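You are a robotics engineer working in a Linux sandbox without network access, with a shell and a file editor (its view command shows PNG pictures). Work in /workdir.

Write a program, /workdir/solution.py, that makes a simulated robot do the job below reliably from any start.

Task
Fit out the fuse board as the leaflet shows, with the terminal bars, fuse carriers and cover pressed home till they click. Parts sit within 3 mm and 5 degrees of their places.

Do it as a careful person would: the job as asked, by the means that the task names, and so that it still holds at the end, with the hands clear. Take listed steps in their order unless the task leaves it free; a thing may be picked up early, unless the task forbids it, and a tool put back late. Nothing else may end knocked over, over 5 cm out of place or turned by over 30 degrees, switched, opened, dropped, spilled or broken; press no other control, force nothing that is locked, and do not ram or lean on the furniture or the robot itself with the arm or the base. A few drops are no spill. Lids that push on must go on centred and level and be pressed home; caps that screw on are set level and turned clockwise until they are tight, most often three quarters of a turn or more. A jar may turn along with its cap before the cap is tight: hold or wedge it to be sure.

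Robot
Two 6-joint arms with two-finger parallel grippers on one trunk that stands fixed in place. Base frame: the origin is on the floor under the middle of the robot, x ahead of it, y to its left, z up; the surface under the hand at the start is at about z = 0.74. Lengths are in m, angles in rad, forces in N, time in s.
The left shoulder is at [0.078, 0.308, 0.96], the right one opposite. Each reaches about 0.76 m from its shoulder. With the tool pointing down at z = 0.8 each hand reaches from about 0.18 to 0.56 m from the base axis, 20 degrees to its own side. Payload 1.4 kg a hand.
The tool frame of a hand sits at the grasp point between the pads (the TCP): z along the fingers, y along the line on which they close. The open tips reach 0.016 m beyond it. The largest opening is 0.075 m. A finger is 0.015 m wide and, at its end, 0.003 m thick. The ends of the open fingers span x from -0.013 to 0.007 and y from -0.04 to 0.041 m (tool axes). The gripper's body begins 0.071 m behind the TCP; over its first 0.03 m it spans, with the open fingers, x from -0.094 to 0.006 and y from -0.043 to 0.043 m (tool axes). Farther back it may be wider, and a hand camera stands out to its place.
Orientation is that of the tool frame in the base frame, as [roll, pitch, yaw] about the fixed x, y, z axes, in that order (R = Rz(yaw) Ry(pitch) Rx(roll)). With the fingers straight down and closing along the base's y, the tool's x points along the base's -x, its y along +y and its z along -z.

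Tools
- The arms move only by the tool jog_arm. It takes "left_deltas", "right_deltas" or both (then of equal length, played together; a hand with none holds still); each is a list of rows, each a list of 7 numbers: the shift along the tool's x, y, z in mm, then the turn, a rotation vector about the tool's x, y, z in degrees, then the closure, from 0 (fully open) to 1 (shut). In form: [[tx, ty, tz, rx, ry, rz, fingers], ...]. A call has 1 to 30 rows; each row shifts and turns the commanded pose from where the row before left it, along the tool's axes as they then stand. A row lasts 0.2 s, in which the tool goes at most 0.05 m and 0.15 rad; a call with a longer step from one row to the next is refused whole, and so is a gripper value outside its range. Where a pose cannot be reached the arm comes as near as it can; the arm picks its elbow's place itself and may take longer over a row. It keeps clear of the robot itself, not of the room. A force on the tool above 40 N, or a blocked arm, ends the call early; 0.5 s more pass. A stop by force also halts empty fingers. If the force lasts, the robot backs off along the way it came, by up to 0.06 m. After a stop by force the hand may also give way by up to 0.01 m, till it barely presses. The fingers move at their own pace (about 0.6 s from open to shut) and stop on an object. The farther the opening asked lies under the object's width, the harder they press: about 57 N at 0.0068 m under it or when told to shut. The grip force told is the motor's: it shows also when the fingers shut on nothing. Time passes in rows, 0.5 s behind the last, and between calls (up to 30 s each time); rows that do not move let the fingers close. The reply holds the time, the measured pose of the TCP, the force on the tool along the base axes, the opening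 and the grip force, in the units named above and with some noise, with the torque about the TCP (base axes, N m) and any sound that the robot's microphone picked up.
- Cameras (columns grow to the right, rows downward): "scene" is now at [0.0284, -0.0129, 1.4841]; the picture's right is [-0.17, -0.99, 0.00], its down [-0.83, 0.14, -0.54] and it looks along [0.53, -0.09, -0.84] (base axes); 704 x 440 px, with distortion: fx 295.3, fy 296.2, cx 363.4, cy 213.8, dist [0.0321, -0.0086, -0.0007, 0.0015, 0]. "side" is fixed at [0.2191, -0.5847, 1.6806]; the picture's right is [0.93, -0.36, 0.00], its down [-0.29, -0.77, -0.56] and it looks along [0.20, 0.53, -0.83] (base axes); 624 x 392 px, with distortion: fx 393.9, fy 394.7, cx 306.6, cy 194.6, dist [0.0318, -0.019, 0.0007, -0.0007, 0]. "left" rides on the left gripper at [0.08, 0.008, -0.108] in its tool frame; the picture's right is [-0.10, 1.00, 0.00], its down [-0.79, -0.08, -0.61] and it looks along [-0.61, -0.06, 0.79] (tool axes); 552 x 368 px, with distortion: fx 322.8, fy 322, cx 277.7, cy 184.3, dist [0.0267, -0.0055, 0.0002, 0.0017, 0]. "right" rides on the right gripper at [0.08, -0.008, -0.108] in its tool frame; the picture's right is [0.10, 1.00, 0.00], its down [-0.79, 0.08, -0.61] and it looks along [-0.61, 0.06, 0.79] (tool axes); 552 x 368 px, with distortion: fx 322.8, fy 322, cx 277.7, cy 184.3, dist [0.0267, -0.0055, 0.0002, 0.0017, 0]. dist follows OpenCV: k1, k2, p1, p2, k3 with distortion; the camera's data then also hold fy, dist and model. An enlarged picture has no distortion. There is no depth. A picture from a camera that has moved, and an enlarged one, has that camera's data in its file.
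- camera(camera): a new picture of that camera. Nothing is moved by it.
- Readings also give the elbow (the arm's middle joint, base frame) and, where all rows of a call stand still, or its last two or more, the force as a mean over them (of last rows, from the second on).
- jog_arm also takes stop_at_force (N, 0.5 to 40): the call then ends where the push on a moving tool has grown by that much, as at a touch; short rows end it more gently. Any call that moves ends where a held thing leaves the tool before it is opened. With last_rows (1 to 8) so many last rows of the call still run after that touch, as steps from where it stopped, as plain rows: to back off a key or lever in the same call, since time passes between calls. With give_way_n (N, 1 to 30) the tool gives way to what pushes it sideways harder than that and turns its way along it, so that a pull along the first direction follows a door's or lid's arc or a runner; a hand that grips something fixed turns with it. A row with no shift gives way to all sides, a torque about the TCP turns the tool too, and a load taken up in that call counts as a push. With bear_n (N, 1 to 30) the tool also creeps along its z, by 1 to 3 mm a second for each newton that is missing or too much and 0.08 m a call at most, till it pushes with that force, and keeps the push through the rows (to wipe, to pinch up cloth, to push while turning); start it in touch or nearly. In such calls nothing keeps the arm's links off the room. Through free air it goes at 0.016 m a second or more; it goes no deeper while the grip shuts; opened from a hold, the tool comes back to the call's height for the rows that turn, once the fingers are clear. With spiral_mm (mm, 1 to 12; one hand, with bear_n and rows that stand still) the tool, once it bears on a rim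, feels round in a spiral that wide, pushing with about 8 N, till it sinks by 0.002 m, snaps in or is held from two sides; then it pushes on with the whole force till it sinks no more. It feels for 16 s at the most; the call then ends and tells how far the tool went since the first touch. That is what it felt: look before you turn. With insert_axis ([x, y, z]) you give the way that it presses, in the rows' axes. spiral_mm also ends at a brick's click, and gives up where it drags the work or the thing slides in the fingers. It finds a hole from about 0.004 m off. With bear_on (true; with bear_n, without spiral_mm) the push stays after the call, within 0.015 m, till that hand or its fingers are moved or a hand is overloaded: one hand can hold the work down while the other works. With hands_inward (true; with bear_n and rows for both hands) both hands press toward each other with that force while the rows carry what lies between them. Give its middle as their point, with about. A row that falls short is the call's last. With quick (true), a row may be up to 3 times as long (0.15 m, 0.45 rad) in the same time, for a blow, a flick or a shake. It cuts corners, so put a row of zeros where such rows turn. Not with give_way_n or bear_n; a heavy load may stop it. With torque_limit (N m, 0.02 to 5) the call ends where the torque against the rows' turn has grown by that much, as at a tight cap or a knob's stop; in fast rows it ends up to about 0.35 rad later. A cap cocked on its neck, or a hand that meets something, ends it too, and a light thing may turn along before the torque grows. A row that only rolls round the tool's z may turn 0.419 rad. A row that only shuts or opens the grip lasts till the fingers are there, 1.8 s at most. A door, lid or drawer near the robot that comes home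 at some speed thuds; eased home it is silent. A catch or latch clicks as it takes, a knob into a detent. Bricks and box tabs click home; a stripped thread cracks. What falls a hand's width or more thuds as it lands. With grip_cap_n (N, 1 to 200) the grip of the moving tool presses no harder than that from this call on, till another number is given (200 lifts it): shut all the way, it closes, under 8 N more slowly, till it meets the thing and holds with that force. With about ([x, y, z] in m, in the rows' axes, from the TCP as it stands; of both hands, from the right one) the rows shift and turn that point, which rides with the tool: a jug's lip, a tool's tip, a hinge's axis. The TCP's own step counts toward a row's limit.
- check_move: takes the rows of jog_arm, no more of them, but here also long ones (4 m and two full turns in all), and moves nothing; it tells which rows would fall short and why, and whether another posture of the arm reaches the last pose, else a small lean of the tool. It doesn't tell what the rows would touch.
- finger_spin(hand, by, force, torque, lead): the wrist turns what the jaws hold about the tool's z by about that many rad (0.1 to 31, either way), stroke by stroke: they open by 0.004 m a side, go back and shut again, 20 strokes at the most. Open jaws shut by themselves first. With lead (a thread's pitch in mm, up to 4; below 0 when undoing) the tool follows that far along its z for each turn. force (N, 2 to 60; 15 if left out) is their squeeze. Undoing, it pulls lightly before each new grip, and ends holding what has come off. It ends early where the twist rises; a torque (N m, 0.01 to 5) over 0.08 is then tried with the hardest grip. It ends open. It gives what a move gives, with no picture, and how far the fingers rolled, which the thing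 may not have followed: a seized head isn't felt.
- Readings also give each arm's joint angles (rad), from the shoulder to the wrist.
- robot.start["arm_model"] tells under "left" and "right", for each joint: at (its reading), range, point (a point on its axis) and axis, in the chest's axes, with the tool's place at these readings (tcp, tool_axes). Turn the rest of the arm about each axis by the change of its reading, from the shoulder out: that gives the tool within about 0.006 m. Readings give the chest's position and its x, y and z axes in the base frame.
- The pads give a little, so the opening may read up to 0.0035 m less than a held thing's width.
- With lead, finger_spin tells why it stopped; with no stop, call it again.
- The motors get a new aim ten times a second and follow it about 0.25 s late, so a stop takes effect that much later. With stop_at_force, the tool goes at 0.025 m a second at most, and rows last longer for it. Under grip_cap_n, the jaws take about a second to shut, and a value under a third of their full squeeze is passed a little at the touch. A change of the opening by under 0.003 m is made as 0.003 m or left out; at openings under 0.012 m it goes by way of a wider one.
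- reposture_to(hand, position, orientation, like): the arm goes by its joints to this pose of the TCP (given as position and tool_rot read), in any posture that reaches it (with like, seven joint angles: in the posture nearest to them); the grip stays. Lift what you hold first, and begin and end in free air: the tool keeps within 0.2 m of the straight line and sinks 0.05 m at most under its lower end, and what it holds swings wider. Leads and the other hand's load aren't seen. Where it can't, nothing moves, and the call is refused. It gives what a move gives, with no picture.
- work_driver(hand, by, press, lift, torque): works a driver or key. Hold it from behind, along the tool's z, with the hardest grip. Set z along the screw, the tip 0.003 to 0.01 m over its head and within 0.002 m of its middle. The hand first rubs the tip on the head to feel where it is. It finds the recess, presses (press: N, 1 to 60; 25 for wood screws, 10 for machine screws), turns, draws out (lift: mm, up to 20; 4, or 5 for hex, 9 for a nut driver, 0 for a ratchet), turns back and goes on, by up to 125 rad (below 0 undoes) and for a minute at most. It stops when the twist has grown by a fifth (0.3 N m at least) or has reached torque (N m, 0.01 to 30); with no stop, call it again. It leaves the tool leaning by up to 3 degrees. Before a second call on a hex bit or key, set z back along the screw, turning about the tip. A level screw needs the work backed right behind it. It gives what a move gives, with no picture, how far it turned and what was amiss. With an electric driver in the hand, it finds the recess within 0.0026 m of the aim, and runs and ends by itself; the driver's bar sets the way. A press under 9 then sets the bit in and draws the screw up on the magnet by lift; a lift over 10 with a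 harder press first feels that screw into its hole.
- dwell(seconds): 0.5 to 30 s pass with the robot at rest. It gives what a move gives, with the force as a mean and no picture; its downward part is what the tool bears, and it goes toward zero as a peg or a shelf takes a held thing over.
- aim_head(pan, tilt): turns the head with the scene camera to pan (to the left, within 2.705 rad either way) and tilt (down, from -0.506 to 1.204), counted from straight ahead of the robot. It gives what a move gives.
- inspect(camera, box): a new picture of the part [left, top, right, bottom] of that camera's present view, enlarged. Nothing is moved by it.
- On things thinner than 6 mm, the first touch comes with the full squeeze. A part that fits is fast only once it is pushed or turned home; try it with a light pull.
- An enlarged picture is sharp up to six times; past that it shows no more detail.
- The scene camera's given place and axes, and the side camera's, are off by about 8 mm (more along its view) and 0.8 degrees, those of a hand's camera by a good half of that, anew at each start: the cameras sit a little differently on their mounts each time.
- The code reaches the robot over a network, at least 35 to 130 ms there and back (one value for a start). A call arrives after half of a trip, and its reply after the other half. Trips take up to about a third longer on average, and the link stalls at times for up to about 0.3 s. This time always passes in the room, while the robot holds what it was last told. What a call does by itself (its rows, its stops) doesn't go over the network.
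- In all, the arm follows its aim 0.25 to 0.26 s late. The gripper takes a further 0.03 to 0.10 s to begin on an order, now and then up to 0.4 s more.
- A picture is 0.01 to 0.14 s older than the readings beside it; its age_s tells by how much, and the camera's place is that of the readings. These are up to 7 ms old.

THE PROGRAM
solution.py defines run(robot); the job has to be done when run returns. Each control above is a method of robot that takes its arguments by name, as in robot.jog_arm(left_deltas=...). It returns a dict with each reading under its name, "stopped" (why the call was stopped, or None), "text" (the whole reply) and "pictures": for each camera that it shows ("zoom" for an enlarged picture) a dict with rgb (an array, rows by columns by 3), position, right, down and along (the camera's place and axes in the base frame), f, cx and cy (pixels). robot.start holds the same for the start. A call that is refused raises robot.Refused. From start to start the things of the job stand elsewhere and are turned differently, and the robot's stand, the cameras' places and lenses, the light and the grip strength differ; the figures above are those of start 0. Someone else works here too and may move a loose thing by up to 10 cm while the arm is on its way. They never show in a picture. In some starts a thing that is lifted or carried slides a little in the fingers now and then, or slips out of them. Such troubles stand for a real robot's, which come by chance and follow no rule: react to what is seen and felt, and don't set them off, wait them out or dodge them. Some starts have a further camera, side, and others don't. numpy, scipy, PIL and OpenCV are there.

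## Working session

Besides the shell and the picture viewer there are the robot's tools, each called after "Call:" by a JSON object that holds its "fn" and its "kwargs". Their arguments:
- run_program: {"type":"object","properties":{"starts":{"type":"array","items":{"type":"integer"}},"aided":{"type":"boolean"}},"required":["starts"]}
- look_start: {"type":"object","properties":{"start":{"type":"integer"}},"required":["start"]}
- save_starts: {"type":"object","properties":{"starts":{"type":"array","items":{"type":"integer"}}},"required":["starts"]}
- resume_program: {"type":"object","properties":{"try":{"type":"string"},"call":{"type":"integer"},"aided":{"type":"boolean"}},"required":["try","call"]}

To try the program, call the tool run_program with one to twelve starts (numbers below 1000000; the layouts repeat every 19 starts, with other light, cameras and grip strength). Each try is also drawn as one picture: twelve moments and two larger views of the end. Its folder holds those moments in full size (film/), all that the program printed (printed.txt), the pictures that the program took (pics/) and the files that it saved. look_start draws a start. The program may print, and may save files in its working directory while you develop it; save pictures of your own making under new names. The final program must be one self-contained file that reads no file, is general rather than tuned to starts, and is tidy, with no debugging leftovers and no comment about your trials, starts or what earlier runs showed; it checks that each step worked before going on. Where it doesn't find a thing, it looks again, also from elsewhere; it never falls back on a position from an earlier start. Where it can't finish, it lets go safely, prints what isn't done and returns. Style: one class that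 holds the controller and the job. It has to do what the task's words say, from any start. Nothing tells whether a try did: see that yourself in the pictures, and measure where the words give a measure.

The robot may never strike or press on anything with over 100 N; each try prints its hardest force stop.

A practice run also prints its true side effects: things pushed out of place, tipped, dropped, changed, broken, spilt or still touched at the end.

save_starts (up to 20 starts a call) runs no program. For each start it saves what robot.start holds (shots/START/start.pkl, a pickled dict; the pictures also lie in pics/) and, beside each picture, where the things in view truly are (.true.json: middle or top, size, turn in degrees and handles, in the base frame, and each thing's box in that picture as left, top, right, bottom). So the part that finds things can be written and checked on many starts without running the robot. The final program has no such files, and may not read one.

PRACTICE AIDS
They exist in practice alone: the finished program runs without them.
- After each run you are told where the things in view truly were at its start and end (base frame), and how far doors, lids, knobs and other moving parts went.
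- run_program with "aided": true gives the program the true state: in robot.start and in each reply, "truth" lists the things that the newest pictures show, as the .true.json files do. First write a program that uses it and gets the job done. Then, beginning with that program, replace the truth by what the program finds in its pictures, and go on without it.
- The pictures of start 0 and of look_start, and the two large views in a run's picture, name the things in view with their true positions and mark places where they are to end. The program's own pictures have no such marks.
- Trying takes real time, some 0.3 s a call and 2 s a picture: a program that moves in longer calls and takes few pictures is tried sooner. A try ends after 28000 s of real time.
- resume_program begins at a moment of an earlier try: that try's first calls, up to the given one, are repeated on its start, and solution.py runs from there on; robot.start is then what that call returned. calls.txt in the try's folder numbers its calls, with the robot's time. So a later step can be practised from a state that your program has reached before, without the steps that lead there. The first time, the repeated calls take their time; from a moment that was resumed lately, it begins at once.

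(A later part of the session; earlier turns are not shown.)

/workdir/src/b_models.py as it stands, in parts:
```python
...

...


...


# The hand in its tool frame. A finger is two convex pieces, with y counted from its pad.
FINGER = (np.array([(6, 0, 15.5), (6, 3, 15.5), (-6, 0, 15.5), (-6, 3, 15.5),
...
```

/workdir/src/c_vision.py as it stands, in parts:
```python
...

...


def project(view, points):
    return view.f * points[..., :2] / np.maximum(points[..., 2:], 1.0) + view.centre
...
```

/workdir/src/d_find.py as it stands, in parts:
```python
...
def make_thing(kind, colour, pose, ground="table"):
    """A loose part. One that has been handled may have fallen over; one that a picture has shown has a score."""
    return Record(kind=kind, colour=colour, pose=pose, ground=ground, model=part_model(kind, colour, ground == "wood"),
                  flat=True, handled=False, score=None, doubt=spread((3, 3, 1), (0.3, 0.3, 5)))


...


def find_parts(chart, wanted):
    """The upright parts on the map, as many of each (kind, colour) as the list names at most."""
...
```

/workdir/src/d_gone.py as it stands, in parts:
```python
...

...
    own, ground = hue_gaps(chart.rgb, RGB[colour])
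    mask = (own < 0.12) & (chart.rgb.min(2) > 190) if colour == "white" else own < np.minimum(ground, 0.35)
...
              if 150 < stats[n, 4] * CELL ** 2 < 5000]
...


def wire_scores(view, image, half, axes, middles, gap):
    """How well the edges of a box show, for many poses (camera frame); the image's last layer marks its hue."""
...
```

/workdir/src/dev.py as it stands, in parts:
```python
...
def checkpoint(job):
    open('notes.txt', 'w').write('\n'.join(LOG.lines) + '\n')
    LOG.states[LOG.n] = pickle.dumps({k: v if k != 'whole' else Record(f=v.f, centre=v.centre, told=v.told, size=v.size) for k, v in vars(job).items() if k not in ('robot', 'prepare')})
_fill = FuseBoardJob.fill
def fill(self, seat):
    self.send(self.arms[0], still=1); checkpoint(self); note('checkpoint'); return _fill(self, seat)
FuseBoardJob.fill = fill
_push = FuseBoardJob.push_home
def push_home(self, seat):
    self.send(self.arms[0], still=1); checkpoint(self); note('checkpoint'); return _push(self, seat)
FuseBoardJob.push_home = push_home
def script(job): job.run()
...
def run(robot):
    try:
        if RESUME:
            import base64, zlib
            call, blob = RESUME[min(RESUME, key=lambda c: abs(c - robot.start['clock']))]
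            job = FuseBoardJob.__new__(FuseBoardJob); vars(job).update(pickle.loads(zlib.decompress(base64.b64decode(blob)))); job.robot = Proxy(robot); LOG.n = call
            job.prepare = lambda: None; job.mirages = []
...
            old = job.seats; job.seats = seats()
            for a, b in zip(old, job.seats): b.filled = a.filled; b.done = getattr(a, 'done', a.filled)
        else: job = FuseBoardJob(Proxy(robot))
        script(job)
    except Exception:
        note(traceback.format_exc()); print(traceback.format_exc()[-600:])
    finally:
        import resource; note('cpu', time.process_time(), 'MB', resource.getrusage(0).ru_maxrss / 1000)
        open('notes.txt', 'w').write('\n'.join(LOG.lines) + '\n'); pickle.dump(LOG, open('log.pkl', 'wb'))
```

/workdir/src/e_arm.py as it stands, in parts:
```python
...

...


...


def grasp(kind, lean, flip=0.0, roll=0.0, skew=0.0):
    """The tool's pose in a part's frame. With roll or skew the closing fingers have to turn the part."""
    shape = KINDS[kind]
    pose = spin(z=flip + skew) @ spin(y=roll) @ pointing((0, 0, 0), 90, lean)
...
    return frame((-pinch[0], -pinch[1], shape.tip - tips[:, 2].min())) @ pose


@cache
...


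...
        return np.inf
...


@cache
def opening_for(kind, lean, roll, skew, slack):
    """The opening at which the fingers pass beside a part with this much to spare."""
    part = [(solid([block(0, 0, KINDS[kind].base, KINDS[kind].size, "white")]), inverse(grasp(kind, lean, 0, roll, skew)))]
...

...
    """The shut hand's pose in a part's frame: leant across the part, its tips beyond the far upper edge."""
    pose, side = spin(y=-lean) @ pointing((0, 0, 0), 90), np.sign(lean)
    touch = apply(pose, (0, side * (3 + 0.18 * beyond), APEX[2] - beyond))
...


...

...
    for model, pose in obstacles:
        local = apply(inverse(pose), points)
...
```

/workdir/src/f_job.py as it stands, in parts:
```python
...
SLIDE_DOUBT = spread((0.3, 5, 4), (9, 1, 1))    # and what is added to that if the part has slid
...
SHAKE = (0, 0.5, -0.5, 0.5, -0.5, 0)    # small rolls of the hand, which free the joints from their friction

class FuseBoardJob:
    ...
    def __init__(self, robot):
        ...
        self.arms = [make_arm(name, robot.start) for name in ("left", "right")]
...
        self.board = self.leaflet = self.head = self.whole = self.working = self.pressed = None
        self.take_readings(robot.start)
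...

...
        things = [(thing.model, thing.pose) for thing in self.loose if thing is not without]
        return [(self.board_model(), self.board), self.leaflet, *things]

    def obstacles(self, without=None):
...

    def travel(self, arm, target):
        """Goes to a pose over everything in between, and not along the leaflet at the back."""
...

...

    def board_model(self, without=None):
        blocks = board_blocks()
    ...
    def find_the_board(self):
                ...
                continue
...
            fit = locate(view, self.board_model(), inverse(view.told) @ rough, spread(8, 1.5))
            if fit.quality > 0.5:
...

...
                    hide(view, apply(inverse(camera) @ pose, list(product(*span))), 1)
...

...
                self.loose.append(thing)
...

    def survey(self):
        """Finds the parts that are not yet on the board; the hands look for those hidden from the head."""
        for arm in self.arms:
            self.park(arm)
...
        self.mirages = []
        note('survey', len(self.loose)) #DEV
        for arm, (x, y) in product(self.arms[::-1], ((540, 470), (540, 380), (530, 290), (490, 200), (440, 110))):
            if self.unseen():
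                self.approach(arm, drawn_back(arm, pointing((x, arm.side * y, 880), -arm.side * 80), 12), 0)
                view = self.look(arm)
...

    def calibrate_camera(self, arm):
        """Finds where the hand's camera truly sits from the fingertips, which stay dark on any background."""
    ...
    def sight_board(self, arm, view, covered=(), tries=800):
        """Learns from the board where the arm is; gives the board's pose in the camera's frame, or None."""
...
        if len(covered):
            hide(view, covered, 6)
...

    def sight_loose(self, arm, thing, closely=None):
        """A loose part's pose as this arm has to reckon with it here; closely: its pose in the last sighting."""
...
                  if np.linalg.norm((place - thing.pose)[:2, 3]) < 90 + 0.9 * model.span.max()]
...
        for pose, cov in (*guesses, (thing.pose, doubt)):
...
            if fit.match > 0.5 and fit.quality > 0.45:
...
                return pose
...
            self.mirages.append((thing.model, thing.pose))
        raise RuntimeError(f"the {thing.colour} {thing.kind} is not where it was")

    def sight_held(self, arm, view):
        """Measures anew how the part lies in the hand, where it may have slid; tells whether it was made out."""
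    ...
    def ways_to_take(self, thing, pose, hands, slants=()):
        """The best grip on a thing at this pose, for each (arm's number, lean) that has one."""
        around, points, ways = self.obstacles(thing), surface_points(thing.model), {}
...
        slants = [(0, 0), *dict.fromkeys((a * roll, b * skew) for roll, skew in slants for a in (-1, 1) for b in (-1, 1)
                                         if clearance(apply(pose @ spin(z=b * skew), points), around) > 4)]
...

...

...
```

```bash
cd /workdir; cat > tmp/e39.py <<'E'
from ed import *
# ---- grips
block('e_arm.py','def grasp(','@cache\ndef opening_for','''def fingertips(opening):
    return np.array(list(product((-6, 6), (-opening / 2, opening / 2), [APEX[2]])))


def depth_of_grip(model, pose, tool, width):
    """How far the fingertips lie under the top of a part."""
    return apply(pose, corners(model))[:, 2].max() - apply(tool, fingertips(width))[:, 2].min()


def grasp(kind, lean, flip=0.0, roll=0.0, skew=0.0):
    """The tool's pose in a part's frame. With roll or skew the closing fingers have to turn the part."""
    shape = KINDS[kind]
    pose = spin(z=flip + skew) @ spin(y=roll) @ pointing((0, 0, 0), 90, lean)
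    tips, pinch = apply(pose, fingertips(shape.size[0])), apply(pose, (np.clip(lean / 10, -2, 2), 0, 12))
    return frame((-pinch[0], -pinch[1], shape.tip - tips[:, 2].min())) @ pose


@cache
def all_grips(kind):
    """Ways to take a part from all round, across each of its sides that the fingers can span."""
    shape, grips = KINDS[kind], []
    for axis, closing in enumerate((spin(z=90), np.eye(4), spin(x=90))[:2 if shape.below else 3]):
        width, shifts = shape.size[axis], (0,) if axis == 1 else (0, -12, 12)
        for flip, angle, shift, depth, slack in product((0, 180), range(0, 360, 5), shifts, (2, -1), (14, 8)):
            grip = (middle_of(kind) @ frame((0, shift, 0)) @ closing @ spin(z=flip) @ spin(y=angle)
                    @ frame((0, 0, depth - APEX[2])))
            grips.append(Record(way=(axis, flip, angle), grip=grip, hold=grip, width=width, opening=width + slack,
                                cost=abs(shift) + 2 * (2 - depth) + 14 - slack))
    return [take for take in grips if take.opening < FULL_OPENING]


def awkwardness(tool, opening):
    """A cost for how far a hand leans and how near it comes to the table."""
    if tool[2, 2] > -0.4:
        return np.inf
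    gap = apply(tool, hand_points(opening))[:, 2].min() - TABLE_Z
    return np.inf if gap < 0.3 else 3 * max(0, 4 - gap) + 25 * (1 + tool[2, 2])


''')
sub('e_arm.py','''def hook(kind, lean, flip, beyond):
    """The shut hand's pose in a part's frame: leant across the part, its tips beyond the far upper edge."""
    pose, side = spin(y=-lean) @ pointing((0, 0, 0), 90), np.sign(lean)
    touch = apply(pose, (0, side * (3 + 0.18 * beyond), APEX[2] - beyond))
    return spin(z=flip) @ frame((side * KINDS[kind].size[0] / 2, 0, top_of(kind)) - touch) @ pose
''','''def hook(kind, lie, lean, beyond):
    """The shut hand's pose in a part's frame: leant across the part, its tips beyond the far upper edge."""
    pose, side = spin(y=-lean) @ pointing((0, 0, 0), 90), np.sign(lean)
    touch = apply(pose, (0, side * (3 + 0.18 * beyond), APEX[2] - beyond))
    edge = KINDS[kind].size @ np.abs(lie[:3, :3]) * (side, 0, 1) / 2
    return middle_of(kind) @ lie @ frame(edge - touch) @ pose
''')
sub('b_models.py','''# The hand in its tool frame.''','''def resting_poses(kind):
    """The six ways in which a part can lie on the table, with its middle over the origin."""
    turns = spin(), spin(x=90), spin(x=-90), spin(y=90), spin(y=-90), spin(y=180)
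    poses = [turned @ inverse(middle_of(kind)) for turned in turns]
    return [raised(pose, TABLE_Z - apply(pose, corners(part_model(kind, "white")))[:, 2].min()) for pose in poses]


def turns_left(kind, pose):
    """The quarter turns that stand a part upright. A bar is too long to be turned about its length."""
    across, _, upward = lie_of(pose)[:3, 2]
    return int(1 - upward + abs(across) * (KINDS[kind].size[1] > FULL_OPENING))


# The hand in its tool frame.''')
sub('d_find.py','''flat=True, handled=False,''','''flat=True, handled=False, score=None,''')
sub('d_find.py','''One that has been handled may have fallen over; the doubt is that of its pose.''','''One that has been handled may have fallen over; one that a picture has shown has a score.''')
# ---- job
sub('f_job.py','''        self.seats, self.loose, self.mirages = seats(), [], []
''','''        self.seats, self.loose, self.rack, self.mirages, self.doubted = seats(), [], [], [], set()
''')
sub('f_job.py','''    def obstacles(self, without=None):
        things = [(thing.model, thing.pose) for thing in self.loose if thing is not without]
        return [(self.board_model(), self.board), self.leaflet, *things]
''','''    def known(self, without=None):
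        things = [(thing.model, thing.pose) for thing in self.loose if thing is not without]
        return [(self.board_model(), self.board), self.leaflet, *things]

    def obstacles(self, without=None):
        return self.known(without) + self.rack
''')
block('f_job.py','    def zoom_on(','    def board_model','''    def zoom_on(self, name, whole, camera, middle, reach):
        """An enlarged part of a camera's whole picture that holds the table this far round a point."""
        box = np.array(list(product((-1, 1), (-1, 1), (0, 1)))) * (*reach, 50) + (*middle[:2], TABLE_Z)
        pixels = project(whole, apply(inverse(camera), box))
        low, high = np.clip(pixels.min(0), 0, whole.size - 30), np.clip(pixels.max(0), 30, whole.size)
        return self.picture(name, np.minimum([*low, *high], self.sizes[name] * 2))

''')
sub('f_job.py','''            x, y = rough[:2, 3]
            view = self.zoom_on(self.whole.told, (x - 110, x + 110), (y - 215, y + 215))
''','''            view = self.zoom_on("scene", self.whole, self.whole.told, rough[:3, 3], (110, 215))
''')
block('f_job.py','    def take_stock(','    def calibrate_camera','''    def chart(self, views, camera, spared=()):
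        """The map of some pictures without the things that are known already, save their boxes of some colours."""
        views, spared = [copied(view) for view in views], [RGB[colour] for colour in spared]
        for view, (model, pose) in product(views, self.known() + self.mirages):
            for span, colour in zip(model.span, model.colour):
                if tuple(colour) not in spared:
                    hide(view, apply(inverse(camera) @ pose, list(product(*span))), 1)
        return table_map(views, camera)

    def take_stock(self, name, whole, camera, views, untouched=()):
        """Adds the parts that a camera's pictures show; it looks closely at those that may have fallen."""
        for thing in find_parts(self.chart(views, camera), self.unseen()):
            if (thing.kind, thing.colour) not in self.doubted or any(same_place(thing, other) for other in untouched):
                self.loose.append(thing)
        note('stock', len(self.loose), self.unseen()) #DEV
        for kind, colour in (part for part in self.unseen() if part in self.doubted):
            things = [examine(self.zoom_on(name, whole, camera, point, (60, 60)), camera, kind, colour, point, self.obstacles())
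                      for point in patches(self.chart(views, camera, ("wood", "housing")), colour)]
            for t in things: note('  fallen', t.score, t.flat, apply(t.pose, middle_of(kind)[:3, 3]), t.pose[2, :3], heading(t.pose @ lie_of(t.pose))) #DEV
            self.loose += sorted((thing for thing in things if thing.score > 0.25), key=lambda thing: thing.score)[-1:]

    def survey(self):
        """Finds the parts that are not yet on the board; the hands look for those hidden from the head."""
        for arm in self.arms:
            self.park(arm)
        self.doubted |= {(thing.kind, thing.colour) for thing in self.loose if thing.handled and thing.kind != "cover"}
        untouched, self.loose = [thing for thing in self.loose if not thing.handled], []
        views = [self.zoom_on("scene", self.whole, self.head, (550, y), (260, 240)) for y in (-340, 0, 340)]
        self.take_stock("scene", self.whole, self.head, views, untouched)
        self.mirages = []
        note('survey', len(self.loose)) #DEV
        for arm, (x, y) in product(self.arms[::-1], ((540, 470), (540, 380), (530, 290), (490, 200), (440, 110))):
            if self.unseen():
                self.approach(arm, drawn_back(arm, pointing((x, arm.side * y, 880), -arm.side * 80), 12), 0)
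                view = self.look(arm)
                self.take_stock(arm.name, view, arm.pose @ inverse(arm.eye), [view], untouched)
        self.doubted |= {part for part in self.unseen() if part[0] != "cover"}
        racked = [(solid(rack_blocks()), thing.pose) for thing in self.loose if thing.ground == "wood"]
        self.rack = max(racked, self.rack, key=len)

''')
sub('f_job.py','''        view = Record(**{**vars(view), "free": view.free.copy()})
''','''        view = copied(view)
''')
sub('c_vision.py','''def project(''','''def copied(view):
    return Record(**{**vars(view), "free": view.free.copy()})


def project(''')
sub('d_find.py','''def find_parts(''','''def same_place(thing, other):
    shift = np.linalg.norm((thing.pose - other.pose)[:3, 3])
    return thing.colour == other.colour and shift < 10 and abs(thing.pose[:3, 0] @ other.pose[:3, 0]) > 0.98


def find_parts(''')
sub('d_find.py','''                thing.info = (round(float(fit.match), 2), round(float(fit.quality), 2)) #DEV
''','')
sub('d_find.py','''    chart.found = found #DEV
''','')
block('d_gone.py','def patches(','def wire_scores','''def patches(chart, colour):
    """Points a little over the table in line with the largest patches of a colour on the map."""
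    own, ground = hue_gaps(chart.rgb, RGB[colour])
    mask = (own < 0.12) & (chart.rgb.min(2) > 190) if colour == "white" else own < np.minimum(ground, 0.35)
    for operation in cv2.MORPH_CLOSE, cv2.MORPH_OPEN:
        mask = cv2.morphologyEx(mask.astype(np.uint8), operation, np.ones((3, 3)))
    _, _, stats, middles = cv2.connectedComponentsWithStats(mask)
    points = [chart.points[int(middles[n, 1]), int(middles[n, 0])] for n in 1 + np.argsort(-stats[1:, 4])
              if 150 < stats[n, 4] * CELL ** 2 < 5000]
    eye = chart.camera[:3, 3]
    return [point + (eye - point) * 12 / (eye - point)[2] for point in points[:3]]


''')
block('f_job.py','    def sight_loose(','    def sight_held','''    def sight_loose(self, arm, thing, closely=None):
        """A loose part's pose as this arm has to reckon with it here; closely: its pose in the last sighting."""
        view, camera, lie = self.look(arm), arm.eye @ inverse(arm.pose), lie_of(thing.pose)
        others = [(model, camera @ place) for model, place in self.obstacles(thing)
                  if (thing.ground == "wood") <= model.weight.max() * 2
                  and np.linalg.norm((place - thing.pose)[:2, 3]) < 90 + 0.9 * model.span.max()]
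        doubt = carried(tool_doubt(arm), inverse(thing.pose @ lie) @ arm.pose) + thing.doubt
        guesses = [] if closely is None else [(closely, spread(1.5, (0.4, 0.4, 2) if thing.flat else 2))]
        for pose, cov in (*guesses, (thing.pose, doubt)):
            fit = locate_part(view, turned_model(thing.model, lie), camera @ pose @ lie, cov, others, tries=600)
            note('loose', fit.match, fit.quality, between(camera @ pose @ lie, fit.pose) * DEG) #DEV
            if fit.match > 0.5 and fit.quality > 0.45:
                pose = inverse(camera) @ fit.pose @ lie.T
                pose = levelled(pose) if thing.flat else pose
                thing.pose = raised(pose, thing.pose[2, 3] - pose[2, 3])
                return pose
        if thing.score is not None:
            self.mirages.append((thing.model, thing.pose))
        raise RuntimeError(f"the {thing.colour} {thing.kind} is not where it was")

''')
sub('f_job.py','''        others = [(model, camera @ place) for model, place in self.obstacles(thing)
                  if (thing.ground == "wood") <= model.weight.max() * 2
                  and np.linalg.norm''','''        around = self.known(thing) if thing.ground == "wood" else self.obstacles(thing)
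        others = [(model, camera @ place) for model, place in around
                  if np.linalg.norm''')
sub('f_job.py','''                    ways[hand] = Record(cost=cost, grip=grip, opening=opening)
''','''                    ways[hand] = Record(cost=cost, grip=grip, hold=grasp(thing.kind, hand[1]),
                                        width=KINDS[thing.kind].size[0], opening=opening)
''')
sub('f_job.py','''        around, points, ways = self.obstacles(thing), surface_points(thing.model), {}
        slants = [(0, 0), *dict.fromkeys((a * roll, b * skew) for roll, skew in slants for a in (-1, 1) for b in (-1, 1)
''','''        around, points, ways = self.obstacles(thing), surface_points(thing.model), {}
        slants = slants if pose[2, 2] > 0.999 else ()
        slants = [(0, 0), *dict.fromkeys((a * roll, b * skew) for roll, skew in slants for a in (-1, 1) for b in (-1, 1)
''')
block('f_job.py','    def plan_relay(','    # ------------------------------------------------------------ handling','''    def plan_relay(self, thing, settings):
        """A plan that takes a thing to a free spot on the table, from where it can be fitted."""
        takings = self.ways_to_take(thing, thing.pose, self.hands(), KINDS[thing.kind].slants)
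        hands = sorted(takings, key=lambda hand: takings[hand].cost + 0.5 * abs(hand[1]))[:3]
        around, points, plans = self.obstacles(thing), surface_points(thing.model), []
        for place, yaw in product(FREE_PLACES, (-90, -45, 0, 45)) if hands else ():
            spot = frame((*place, TABLE_Z + KINDS[thing.kind].below)) @ spin(z=yaw)
            if clearance(apply(spot, points), around) > 25:
                there = self.plan(thing, takings, self.ways_to_set(thing, spot, hands))
                onward = there and self.plan(thing, self.ways_to_take(thing, spot, settings), settings)
                if onward:
                    there.spot = spot
                    there.cost += onward.cost + 0.03 * np.linalg.norm((spot - thing.pose)[:2, 3])
                    plans.append(there)
        return cheapest(plans)

    def ways_to_turn(self, thing, pose, places, most):
        """Plans, the best first, that lay a thing down at some place with at most so many turns left to do."""
        around, plans = self.obstacles(thing), []
        for rest, arm in product(resting_poses(thing.kind), self.arms):
            turns, takings = turns_left(thing.kind, rest), {}
            for take in all_grips(thing.kind) if turns <= most else ():
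                cost = take.cost + awkwardness(pose @ take.grip, take.opening) + awkwardness(rest @ take.grip, take.opening)
                best = takings.get(take.way, (np.inf,))[0]
                if cost < best and (cost := cost + self.strain(arm, pose @ take.grip, take.opening, around, 13)) < best:
                    takings[take.way] = cost, take
            takings = sorted(takings.values(), key=lambda pair: pair[0])[:6]
            for place, yaw in product(places, range(0, 360, 30)):
                spot = frame((*place, 0)) @ spin(z=yaw) @ rest
                plans.append(cheapest(
                    Record(thing=thing, arm=arm, take=take, spot=spot, turned=np.eye(4), place=place, turns=turns,
                           cost=cost + 50 * turns + self.strain(arm, spot @ take.grip, take.opening, around, 13))
                    for cost, take in takings))
        return sorted((plan for plan in plans if plan and plan.cost < np.inf), key=lambda plan: plan.cost)

    def plan_turn(self, thing, settings):
        """A plan that lays a fallen or hemmed-in part down where it can be fitted from, or else turned further."""
        around = self.obstacles(thing)
        places = [place for place in FREE_PLACES if clearance(np.array([(*place, TABLE_Z + 8)]), around, 50) == 50]
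        places = sorted(places, key=lambda place: np.linalg.norm(place - thing.pose[:2, 3]))[:7]
        plans = self.ways_to_turn(thing, thing.pose, places, turns_left(thing.kind, thing.pose) + (not thing.flat))
        for plan in plans[:80]:
            if self.plan(thing, self.ways_to_take(thing, plan.spot, settings), settings):
                return plan
        return next((plan for plan in plans[:80] if self.ways_to_turn(thing, plan.spot, [plan.place], plan.turns - 1)), None)

    def plan_drag(self, thing):
        """A plan that hooks a far part from behind and draws it nearer along the table."""
        around, plans = self.obstacles(thing), []
        for arm, lean, flip, beyond in product(self.arms, range(-58, 59, 4), (0, 180), (10, 7, 4)):
            lie = lie_of(thing.pose) @ spin(z=flip)
            grip, back = hook(thing.kind, lie, lean, beyond), -np.sign(lean) * levelled(thing.pose @ lie)[:3, 0]
            cost = self.strain(arm, thing.pose @ grip, 0, around, 4) if abs(lean) > 20 else np.inf
            for length in range(15, 151, 15) if cost < np.inf else ():
                pose = frame(back * length) @ thing.pose
                if (clearance(apply(pose, surface_points(thing.model)), around) < 18
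                        or self.strain(arm, pose @ grip, 0, around, 4) == np.inf):
                    break
                plans.append(Record(thing=thing, arm=arm, grip=grip, shift=back * length,
                                    cost=cost + 0.5 * abs(lean) - 3 * beyond + max(pose[0, 3], 660) + 0.1 * length))
        return cheapest(plans)

''')
sub('e_arm.py','''def clearance(points, obstacles):
    """The least distance of points from the boxes of (model, pose) pairs, up to 30; below zero inside one."""
    least = 30.0
''','''def clearance(points, obstacles, least=30.0):
    """The least distance of points from the boxes of (model, pose) pairs, if under a bound; below zero inside one."""
''')
sub('f_job.py','''SHAKE = ''','''FREE_PLACES = list(product((360, 405, 470), range(-120, 361, 60)))    # where parts may be put down on the way
SHAKE = ''')
block('f_job.py','    def holds(','    def drag(','''    def holds(self, arm):
        return arm.held is not None and abs(arm.opening + 1 - arm.held.width) < 3

    def pick(self, plan):
        """Takes a part and lifts it; gives False if, seen from near, it calls for another plan."""
        arm, thing, take = plan.arm, plan.thing, plan.take
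        arm.goal = thing.pose @ take.grip
        over = depth_of_grip(thing.model, thing.pose, arm.goal, take.width) + 9
        self.approach(arm, drawn_back(arm, raised(arm.goal, over + 16), 9), take.opening)
        pose = self.sight_loose(arm, thing)
        if joints_for(arm, raised(pose @ take.grip, 10))[1] < 6:
            return False
        self.settle(arm, drawn_back(arm, raised(pose @ take.grip, over), 5), 2.0)
        target, thing.handled = self.sight_loose(arm, thing, pose) @ take.grip, True
        miss = self.settle(arm, target, 1.2, pace=3, rounds=4)
        if miss[2] > 3.2:
            raise RuntimeError(f"the fingers do not get down beside the {thing.colour} {thing.kind}")
        self.set_fingers(arm, 0)
        note('gripped', miss, arm.opening) #DEV
        held = frame(-miss @ target[:3, :3] * (1, 0, 1)) @ inverse(take.hold)
        after = make_thing(thing.kind, thing.colour, *((thing.pose, thing.ground) if plan.spot is None else [plan.spot]))
        rest = arm.joints if plan.spot is None else joints_for(arm, plan.spot @ plan.turned @ inverse(held))[0]
        arm.held = Record(thing=after, model=part_model(thing.kind, thing.colour), width=take.width,
                          pose=held, gripped=held, rest=rest)
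        after.handled = True
        if not self.holds(arm):
            arm.held = None
            self.set_fingers(arm, max(take.opening, arm.opening + 6))
            raise RuntimeError(f"the fingers missed the {thing.colour} {thing.kind}")
        self.loose = [other for other in self.loose if other is not thing]
        self.send(arm, [self.command(arm, drawn_back(arm, raised(arm.pose, KINDS[thing.kind].below + rise), 5))
                        for rise in (3, 8, 14, 22)], pace=5)
        if not self.holds(arm):
            raise RuntimeError(f"the {thing.colour} {thing.kind} has slipped out of the hand")
        return True

    def let_go(self, arm, target, slack):
        """Keeps the part lightly down on its place, opens the fingers a little and takes them straight up."""
        with suppress(RuntimeError):
            self.send(arm, [self.command(arm, target, 1.2)], pace=15)
        note('eased', (arm.pose - target)[:3, 3]) #DEV
        held, arm.held = arm.held, None
        self.set_fingers(arm, held.width + slack)
        self.rise(arm, depth_of_grip(held.model, target @ held.pose, target, held.width) + 16, pace=4)

    def put_down(self, arm):
        """Stands the held part on its resting place on the table, or in the rack's slots."""
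        thing, below, goal = arm.held.thing, KINDS[arm.held.thing.kind].below, true_pose(arm, arm.held.rest)
        self.travel(arm, drawn_back(arm, raised(goal, below + 22), 9))
        for offset in AIMS if thing.ground == "wood" else [(0, 0)]:
            target = drawn_back(arm, frame((*offset, 0)) @ goal, 5)
            self.settle(arm, drawn_back(arm, raised(target, below + 8), 5), 1.0 if thing.ground == "wood" else 3.0)
            self.glide(arm, target, pace=2)
            if self.bear(arm, target, 2)[2] < 9:
                break
        thing.pose = levelled(arm.pose @ arm.held.pose, thing.pose[2, 3])
        self.loose.append(thing)
        self.let_go(arm, target, 10)

''')
block('f_job.py','    def fill(','    def prepare','''    def fill(self, seat):
        """Gets a fitting part into a seat, by way of the table if it lies awkwardly."""
        shape = KINDS[seat.kind]
        for _ in range(8):
            things = [thing for thing in self.loose if (thing.kind, thing.colour) == (seat.kind, seat.colour)]
            if not things:
                raise RuntimeError(f"there is no {seat.colour} {seat.kind} to be seen")
            settings = self.ways_to_set(things[0], self.board @ seat.pose, self.hands(*shape.leans), shape.tilts)
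            takings = [self.ways_to_take(thing, thing.pose, settings, () if shape.tilts else shape.slants) for thing in things]
            if plan := cheapest(self.plan(thing, ways, settings) for thing, ways in zip(things, takings)):
                note('==', seat.name, plan.arm.name, plan.lean, plan.take.roll, plan.take.skew, plan.take.opening, plan.cost, 'tilt', np.degrees(np.arcsin(plan.turned[2, 0]))) #DEV
                if self.pick(plan):
                    return self.insert(seat, plan)
            elif plan := cheapest(self.plan_relay(thing, settings) for thing in things if thing.pose[2, 2] > 0.999):
                note('== relay', plan.thing.pose[:2, 3], plan.arm.name, plan.lean, plan.take.roll, plan.take.skew, plan.take.opening, plan.cost, plan.spot[:2, 3], heading(plan.spot)) #DEV
                if self.pick(plan):
                    self.put_down(plan.arm)
            elif plan := cheapest(self.plan_turn(thing, settings) for thing in things if seat.kind != "cover"):
                note('== turn', plan.thing.pose[:3, 3], plan.thing.pose[2, :3], plan.arm.name, plan.take.way, plan.take.opening, plan.cost, plan.spot[:3, 3], plan.spot[2, :3], (plan.thing.pose @ plan.take.grip)[:3, 2], (plan.spot @ plan.take.grip)[:3, 2]) #DEV
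                if self.pick(plan):
                    self.put_down(plan.arm)
                    self.survey()
            elif plan := cheapest(self.plan_drag(thing) for thing in things):
                note('== drag', plan.thing.pose[:2, 3], plan.arm.name, plan.shift) #DEV
                self.drag(plan)
            else:
                break
        raise RuntimeError(f"the {seat.colour} {seat.kind} cannot be got at")

''')
sub('f_job.py','''                self.put_down(arm)
            arm.held = None
''','''                self.put_down(arm)
            elif arm.held is not None:
                self.loose.append(arm.held.thing)
            arm.held = None
''')
sub('dev.py','''            job.loose = [make_thing(t.kind, t.colour, t.pose, t.ground) for t in job.loose]
''','''            if not hasattr(job, 'rack'):
                job.loose = [make_thing(t.kind, t.colour, t.pose, t.ground) for t in job.loose]; job.doubted = set()
                first = pickle.loads(zlib.decompress(base64.b64decode(FIRST[call]))) if call in FIRST else vars(job)
                job.rack = [(solid(rack_blocks()), t.pose) for t in first['loose'] if t.ground == 'wood']
''')
sub('dev.py','RESUME = None','RESUME = None; FIRST = {}')
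sub('dev.py','''Record(f=v.f, centre=v.centre, told=v.told)''','''Record(f=v.f, centre=v.centre, told=v.told, size=v.size)''')
sub('dev.py','''            old = job.seats;''','''            job.whole.size = np.array(job.sizes['scene'])
            old = job.seats;''')
E
cd tmp; python3 e39.py && cd .. && python3 build.py && cat tmp/plans.py | head -30; cat tmp/pp.sh
```

```text
import sys; sys.path.insert(0,'/workdir')
import main; from main import *
import pickle,time
main.note=lambda *a:None
np.set_printoptions(precision=0,suppress=True,linewidth=200)
lay=pickle.load(open('/workdir/tmp/lay2.pkl','rb'))
def setup(s):
    job=FuseBoardJob.__new__(FuseBoardJob); vars(job).update(pickle.loads(lay[s])); job.seats=seats(); job.pressed=None; job.mirages=[]
    for a in job.arms: a.failures=[]; a.goal=None
    job.loose=[make_thing(t.kind,t.colour,t.pose,t.ground) for t in job.loose]
    if s==18: job.loose.append(make_thing('carrier','red',frame((533,-384,764))@spin(z=93),'wood'))
    return job
def desc(p):
    t=getattr(p,'take',p); g=t.grip; return f'{p.arm.name[0]} {getattr(p,"lean",0)} r{np.degrees(np.arcsin(abs(g[2,1]))):.0f} s{getattr(t,"skew",0)} room{joints_for(p.arm,p.thing.pose@g)[1]:.0f} c{p.cost:.0f}'
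if __name__=='__main__':
  kinds=[a for a in sys.argv[1:] if not a.isdigit()] or list(KINDS)
  for s in [int(a) for a in sys.argv[1:] if a.isdigit()]:
    job=setup(s); o=[]
    def put_down(arm): p=job.last; o.append(f'[relay {p.thing.pose[:2,3]} {desc(p)} to {p.spot[:2,3]} {heading(p.spot):.0f}]'); p.thing.pose=p.spot; job.loose.append(p.thing)
    def drag(p): o.append(f'[DRAG {p.thing.pose[:2,3]} {desc(p)} by {p.shift[:2]}]'); p.thing.pose=frame(p.shift)@p.thing.pose
    def pick(p): job.loose=[t for t in job.loose if t is not p.thing]; job.working=p.arm; job.last=p; p.arm.held=Record(pose=np.eye(4)); return True
    def insert(seat,p): seat.filled=True; o.append(f'{p.arm.name[0]}{p.lean}/{p.cost:.0f}'+(f' r{p.take.roll} s{p.take.skew} t{np.degrees(np.arcsin(p.turned[2,0])):.0f}' if seat.kind=='bar' else ''))
    job.put_down,job.drag,job.pick,job.insert=put_down,drag,pick,insert
    t=time.time()
    for seat in job.seats:
        if seat.kind not in kinds:
            seat.filled=True; job.loose.remove([t for t in job.loose if (t.kind,t.colour)==(seat.kind,seat.colour)][0]) if 0 else None
            job.loose=[t for t in job.loose if t.kind!=seat.kind]; continue
        try: job.fill(seat)
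        except RuntimeError as e: o.append(f'FAIL {e};')
cd /workdir; export OMP_NUM_THREADS=1 OPENBLAS_NUM_THREADS=1
python3 tmp/plans.py 0 1 2 3 4 5 6 7 8 $@ > tmp/p1.txt & python3 tmp/plans.py 9 10 11 12 13 14 15 16 17 18 $@ > tmp/p2.txt; wait; cat tmp/p1.txt tmp/p2.txt
```

```bash
cd /workdir; python3 - <<'E'
s=open('tmp/plans.py').read()
s=s.replace("    return job\ndef desc","    job.doubted=set(); job.rack=[(solid(rack_blocks()),t.pose) for t in job.loose if t.ground=='wood']\n    return job\ndef desc")
open('tmp/plans.py','w').write(s)
E
cat > tmp/fallen.py <<'E'
import sys; sys.path.insert(0,'/workdir/tmp')
from plans import *
def up(p): v=lie_of(p)[:3,2]; i=np.abs(v).argmax(); return ('+' if v[i]>0 else '-')+'xyz'[i]
def lean(tool): return int(np.sign(-tool[2,0])*np.degrees(np.arccos(-tool[2,2])))
kind=sys.argv[1]; rng=np.random.default_rng(int(sys.argv[2])); bad=0; N=int(sys.argv[3]); moves=[]; T=[]
for n in range(N):
    s=rng.integers(19); job=setup(s); o=[]
    order=list(KINDS); job.loose=[x for x in job.loose if order.index(x.kind)>=order.index(kind)]
    mine=[x for x in job.seats if x.kind==kind]; k=rng.integers(len(mine))
    for seat in job.seats:
        if order.index(seat.kind)<order.index(kind) or any(seat is m for m in mine[:k]): seat.filled=True
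    for m in mine[:k]: job.loose.pop([i for i,t in enumerate(job.loose) if (t.kind,t.colour)==(kind,m.colour)][0])
    seat=mine[k]; ts=[t for t in job.loose if (t.kind,t.colour)==(kind,seat.colour)]; old=ts[0].pose.copy()
    old[0,3]=min(old[0,3],660)
    job.loose=[t for t in job.loose if t is not ts[0]]
    for t in ts[1:]: t.colour='brown'
    rests=resting_poses(kind); model=part_model(kind,seat.colour); around=job.obstacles()
    for _ in range(5000):
        mode=rng.random()
        rest=rests[rng.choice(6,p=dict(bar=[0,0,0,.35,.35,.3],shield=[.2,0,0,.2,.2,.4],carrier=[.05,.1,.1,.25,.25,.25])[kind])]
        pose=frame((*old[:2,3]+rng.normal(0,30,2),0))@spin(z=heading(old)+rng.normal(0,30))@rest; flat=True
        if kind=='carrier' and n%3==1: pose=raised(pose,26)
        if kind=='carrier' and n%3==2:
            row=[p for m,p in job.rack]; c=np.mean([p[:3,3] for p in row],0); side=np.sign((c-old[:3,3])@old[:3,1])
            pose=old@frame((rng.normal(0,15),40*side,6))@spin(x=rng.choice([-41,41]))@inverse(middle_of(kind)); flat=False
            if clearance(apply(pose,surface_points(model)),job.known())>-30: break
        gap=clearance(apply(pose,surface_points(model)),around)
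        if 0.1<gap and (gap<.5 or not(kind=='carrier' and n%3==1)) and pose[0,3]>330: break
    t=make_thing(kind,seat.colour,pose); t.flat=flat; job.loose.append(t)
    def put_down(arm):
        p=job.last; o.append(f'[{"T" if hasattr(p,"turns") else "R"} {p.arm.name[0]} {getattr(p.take,"way","")} {lean(p.thing.pose@p.take.grip)}>{lean(p.spot@p.turned@p.take.hold)} {up(p.spot)} {p.spot[:2,3]} c{p.cost:.0f}]'); job.loose.append(make_thing(kind,p.thing.colour,p.spot))
    def drag(p): o.append(f'[DRAG {p.shift[:2]}]'); p.thing.pose=frame(p.shift)@p.thing.pose
    def pick(p): job.loose=[t for t in job.loose if t is not p.thing]; job.working=p.arm; job.last=p; return True
    def insert(seat,p): seat.filled=True; o.append(f'{p.arm.name[0]}{p.lean}')
    job.put_down,job.drag,job.pick,job.insert,job.survey=put_down,drag,pick,insert,lambda:0
    t0=time.time()
    try: job.fill(seat)
    except RuntimeError as e: o.append('FAIL'); bad+=1
    moves.append(len(o)-1); T.append(time.time()-t0)
    if 'FAIL' in o or 'v' in sys.argv: print(n,s,k,up(pose),'' if flat else 'tilt',pose[:3,3],f'{heading(pose@lie_of(pose)):.0f}',*o,f'{T[-1]:.0f}s',flush=True)
print(kind,'bad',bad,'of',N,'moves',np.bincount(moves),'time',np.mean(T).round(),np.max(T).round())
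E
export OMP_NUM_THREADS=1 OPENBLAS_NUM_THREADS=1
(timeout 500 python3 tmp/fallen.py shield 0 8 v; timeout 500 python3 tmp/fallen.py bar 0 6 v) > tmp/p1.txt 2>&1 & timeout 550 python3 tmp/fallen.py carrier 0 12 v > tmp/p2.txt 2>&1; wait; cat tmp/p1.txt tmp/p2.txt
```

```text
0 16 5 +z  [487. 262. 740.] 119 l25 0s
1 9 4 +x  [422. 221. 751.] 105 [DRAG [-4. 15.]] [T l (2, 180, 45) 45>-45 +y [411. 236.] c69] [T l (0, 0, 215) 54>-35 +z [405. 240.] c21] l25 24s
2 7 6 -z  [444. 341. 754.] -80 [T l (0, 0, 315) 45>-44 +y [470. 353.] c72] [T l (0, 180, 135) -45>45 +z [470. 360.] c29] l30 7s
3 1 2 -x  [533. 406. 751.] 81 [T l (2, 0, 45) 45>-45 +y [412. 360.] c69] [T l (0, 0, 215) 54>-35 +z [405. 360.] c22] l15 12s
4 18 5 -x  [447. 322. 751.] 84 [DRAG [ -1. -15.]] [DRAG [ -1. -15.]] [DRAG [ -1. -15.]] [DRAG [ -1. -15.]] [DRAG [ -1. -15.]] [DRAG [ 1. 15.]] [DRAG [ -1. -15.]] [DRAG [ 1. 15.]] FAIL 65s
5 7 2 -z  [555. 474. 754.] -149 [T l (0, 0, 315) 45>-44 +y [356. 234.] c74] [T l (0, 180, 135) -45>45 +z [360. 240.] c37] l15 8s
6 4 2 -x  [674. 340. 751.] 152 [T l (2, 0, 40) 50>-40 +y [412. 240.] c100] [T l (0, 0, 215) 54>-35 +z [405.  60.] c22] l20 11s
7 13 4 -x  [458. 221. 751.] 101 [DRAG [  3. -15.]] [T l (2, 0, 45) 45>-45 +y [412. 240.] c69] [T l (0, 0, 215) 54>-35 +z [405. 240.] c21] l25 21s
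shield bad 1 of 8 moves [1 0 4 2 0 0 0 0 1] time 19.0 65.0
0 16 1 -x  [ 658. -272.  745.] 43 [DRAG [-11. -10.]] [DRAG [-11. -10.]] [T r (2, 0, 50) 40>-50 +y [ 366. -116.] c96] r-30 5s
1 9 1 -x  [ 686. -164.  745.] -161 [DRAG [-14.  -5.]] FAIL 2s
2 0 1 +x  [ 669. -217.  745.] -24 [DRAG [-14.   6.]] [T r (2, 0, 225) 45>-44 -y [ 411. -116.] c95] r-30 3s
3 7 1 +x  [ 658. -211.  745.] 48 FAIL 1s
4 16 1 +x  [ 658. -221.  745.] 77 [T r (2, 180, 55) 35>-54 +y [ 367. -120.] c88] r-30 2s
5 12 1 +x  [ 637. -397.  745.] 3 [DRAG [-15.  -1.]] [DRAG [-15.  -1.]] [DRAG [-15.  -1.]] [DRAG [-15.  -1.]] [T r (2, 0, 300) -30>59 +y [ 360. -127.] c75] l-30 15s
bar bad 2 of 6 moves [1 2 1 1 0 1] time 5.0 15.0
0 16 5 +x  [ 565. -204.  750.] 122 [T r (1, 0, 275) -4>-4 +x [ 370. -120.] c65] [T l (1, 0, 225) 45>-44 +z [360. -60.] c15] l25 6s
1 6 1 +x  [ 541. -414.  776.] 178 [T r (1, 180, 45) 45>45 +x [ 360. -130.] c96] [T l (1, 0, 225) 45>-44 +z [360. -60.] c15] l15 5s
2 4 5 +z tilt [ 513. -257.  762.] 88 r40 0s
3 14 0 +z  [ 484. -488.  758.] 62 r52 0s
4 5 1 +x  [ 375. -283.  776.] 60 FAIL 1s
5 9 2 +z tilt [ 450. -326.  762.] 77 r40 0s
6 9 7 +z  [ 342. -390.  758.] 77 r15 0s
7 1 5 +x  [ 406. -271.  776.] 79 [T r (1, 0, 275) -5>-4 +x [ 370. -120.] c65] [T l (1, 0, 225) 45>-44 +z [360. -60.] c15] l25 6s
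8 14 3 +z tilt [ 543. -359.  762.] 98 [T r (0, 180, 200) 21>-19 +z [ 360. -120.] c3] r35 3s
9 8 2 -y  [ 629. -270.  763.] 82 [T r (0, 180, 225) 45>-44 +z [ 405. -120.] c27] l20 3s
10 18 5 -z  [ 478. -257.  786.] -49 [T r (0, 0, 310) 50>-39 +y [355. -51.] c65] r52 3s
11 8 2 +z tilt [ 517. -290.  762.] 96 r40 0s
carrier bad 1 of 12 moves [6 3 3] time 2.0 6.0
```

```bash
cd /workdir; ls runs/036_start91/ runs/036_start91/film | head -40
```

```text
runs/036_start91/:
calls.txt
film
film.png
log.pkl
notes.txt
pics
printed.txt
solution.py

runs/036_start91/film:
00_0s.png
01_16s.png
02_50s.png
03_88s.png
04_111s.png
05_131s.png
06_168s.png
07_203s.png
08_242s.png
09_286s.png
10_355s.png
11_397s.png
```

```bash
cd /workdir; python3 - <<'E'
import glob,re
for d in sorted(glob.glob('runs/0*')):
    if d[5:8] in ('036',): continue
    try: L=open(d+'/notes.txt').read().split('\n')
    except: continue
    n=0; out=[]
    for l in L:
        if ' gripped ' in l and float(l.split()[-1])>5: n+=1; g=l.split()
        if 'TEXT' in l and 'left the tool' in l: out.append(f"lift {n} w{g[-1]} dt{int(l.split()[1])-int(g[1])} t{l.split()[1]}")
    if n>3 or out: print(d[5:],n,*out,end=' | ')
E
```

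```text
021_start0 8 | 022_start0 13 | 024_start0 9 | 029_start57 4 lift 4 w8.80 dt131 t566 | 029_start58 16 | 029_start61 16 | 029_start64 19 | 029_start66 16 | 029_start69 23 | 031_start76 22 | 031_start77 16 | 031_start78 28 | 033_start85 22 | 033_start86 22 | 033_start87 22 | 033_start88 21 | 033_start89 15 | 033_start90 4 lift 4 w9.50 dt4 t262 | 035_start89 12 lift 11 w59.30 dt5 t1566 | 042_start95 23 | 042_start96 22 lift 3 w9.00 dt2 t266 | 042_start97 4 lift 4 w9.20 dt4 t275 | 042_start98 22 | 
```

```bash
cd /workdir; grep -l "slipped\|left the tool" runs/*/printed.txt | tr '\n' ' '; echo; for f in $(grep -l "slipped\|left the tool" runs/0[0-35]*/printed.txt runs/03[0-5]*/printed.txt | sort -u); do echo $f $(grep -m2 "slipped\|left the tool" $f | cut -c1-70); done; ./n.sh 042_start96 120 150 | grep -v settle | cut -c1-130
```

```text
runs/033_start90/printed.txt runs/035_start89/printed.txt runs/042_start96/printed.txt runs/042_start97/printed.txt 
runs/033_start90/printed.txt terminal bar 2: the right arm was stopped: stopped in row 5 (right han
runs/035_start89/printed.txt cover: the left arm was stopped: stopped in row 5 (left hand): the hel
 120   246 loose 0.72 0.92 [5.6 -0.7 -0.5 0.3 -0.1 -0.3]
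 120   246 == relay [648.8 -271.4] right 0 20 0 26.00 90.10 [360.0 -120.0] 0.00
 124   254 loose 0.73 0.99 [2.0 -0.8 0.4 0.2 0.3 -0.4]
 126   256 loose 0.69 0.97 [-0.2 0.7 -0.6 0.1 0.2 0.0]
 130   264 gripped [-0.5 -0.1 -0.5] 9.00
 131   266 TEXT stopped in row 9 (right hand): the held thing left the tool
 132   267 MISHAP the right arm was stopped: stopped in row 9 (right hand): the held thing left the tool
 138   276 stock 18 [] []
 138   276 survey 18
 139   291 checkpoint
 139   291 == relay [655.8 -271.5] right 10 20 0 26.00 105.73 [360.0 -120.0] 0.00
 142   302 loose 0.10 0.00 [-0.0 -0.0 -0.0 -0.0 0.0 0.0]
 142   302 MISHAP the brass bar is not where it was
 148   310 stock 18 [] []
 148   310 survey 18
 149   326 checkpoint
 149   326 == relay [585.5 -258.4] right 0 -8 0 24.00 70.26 [360.0 -120.0] 0.00
```

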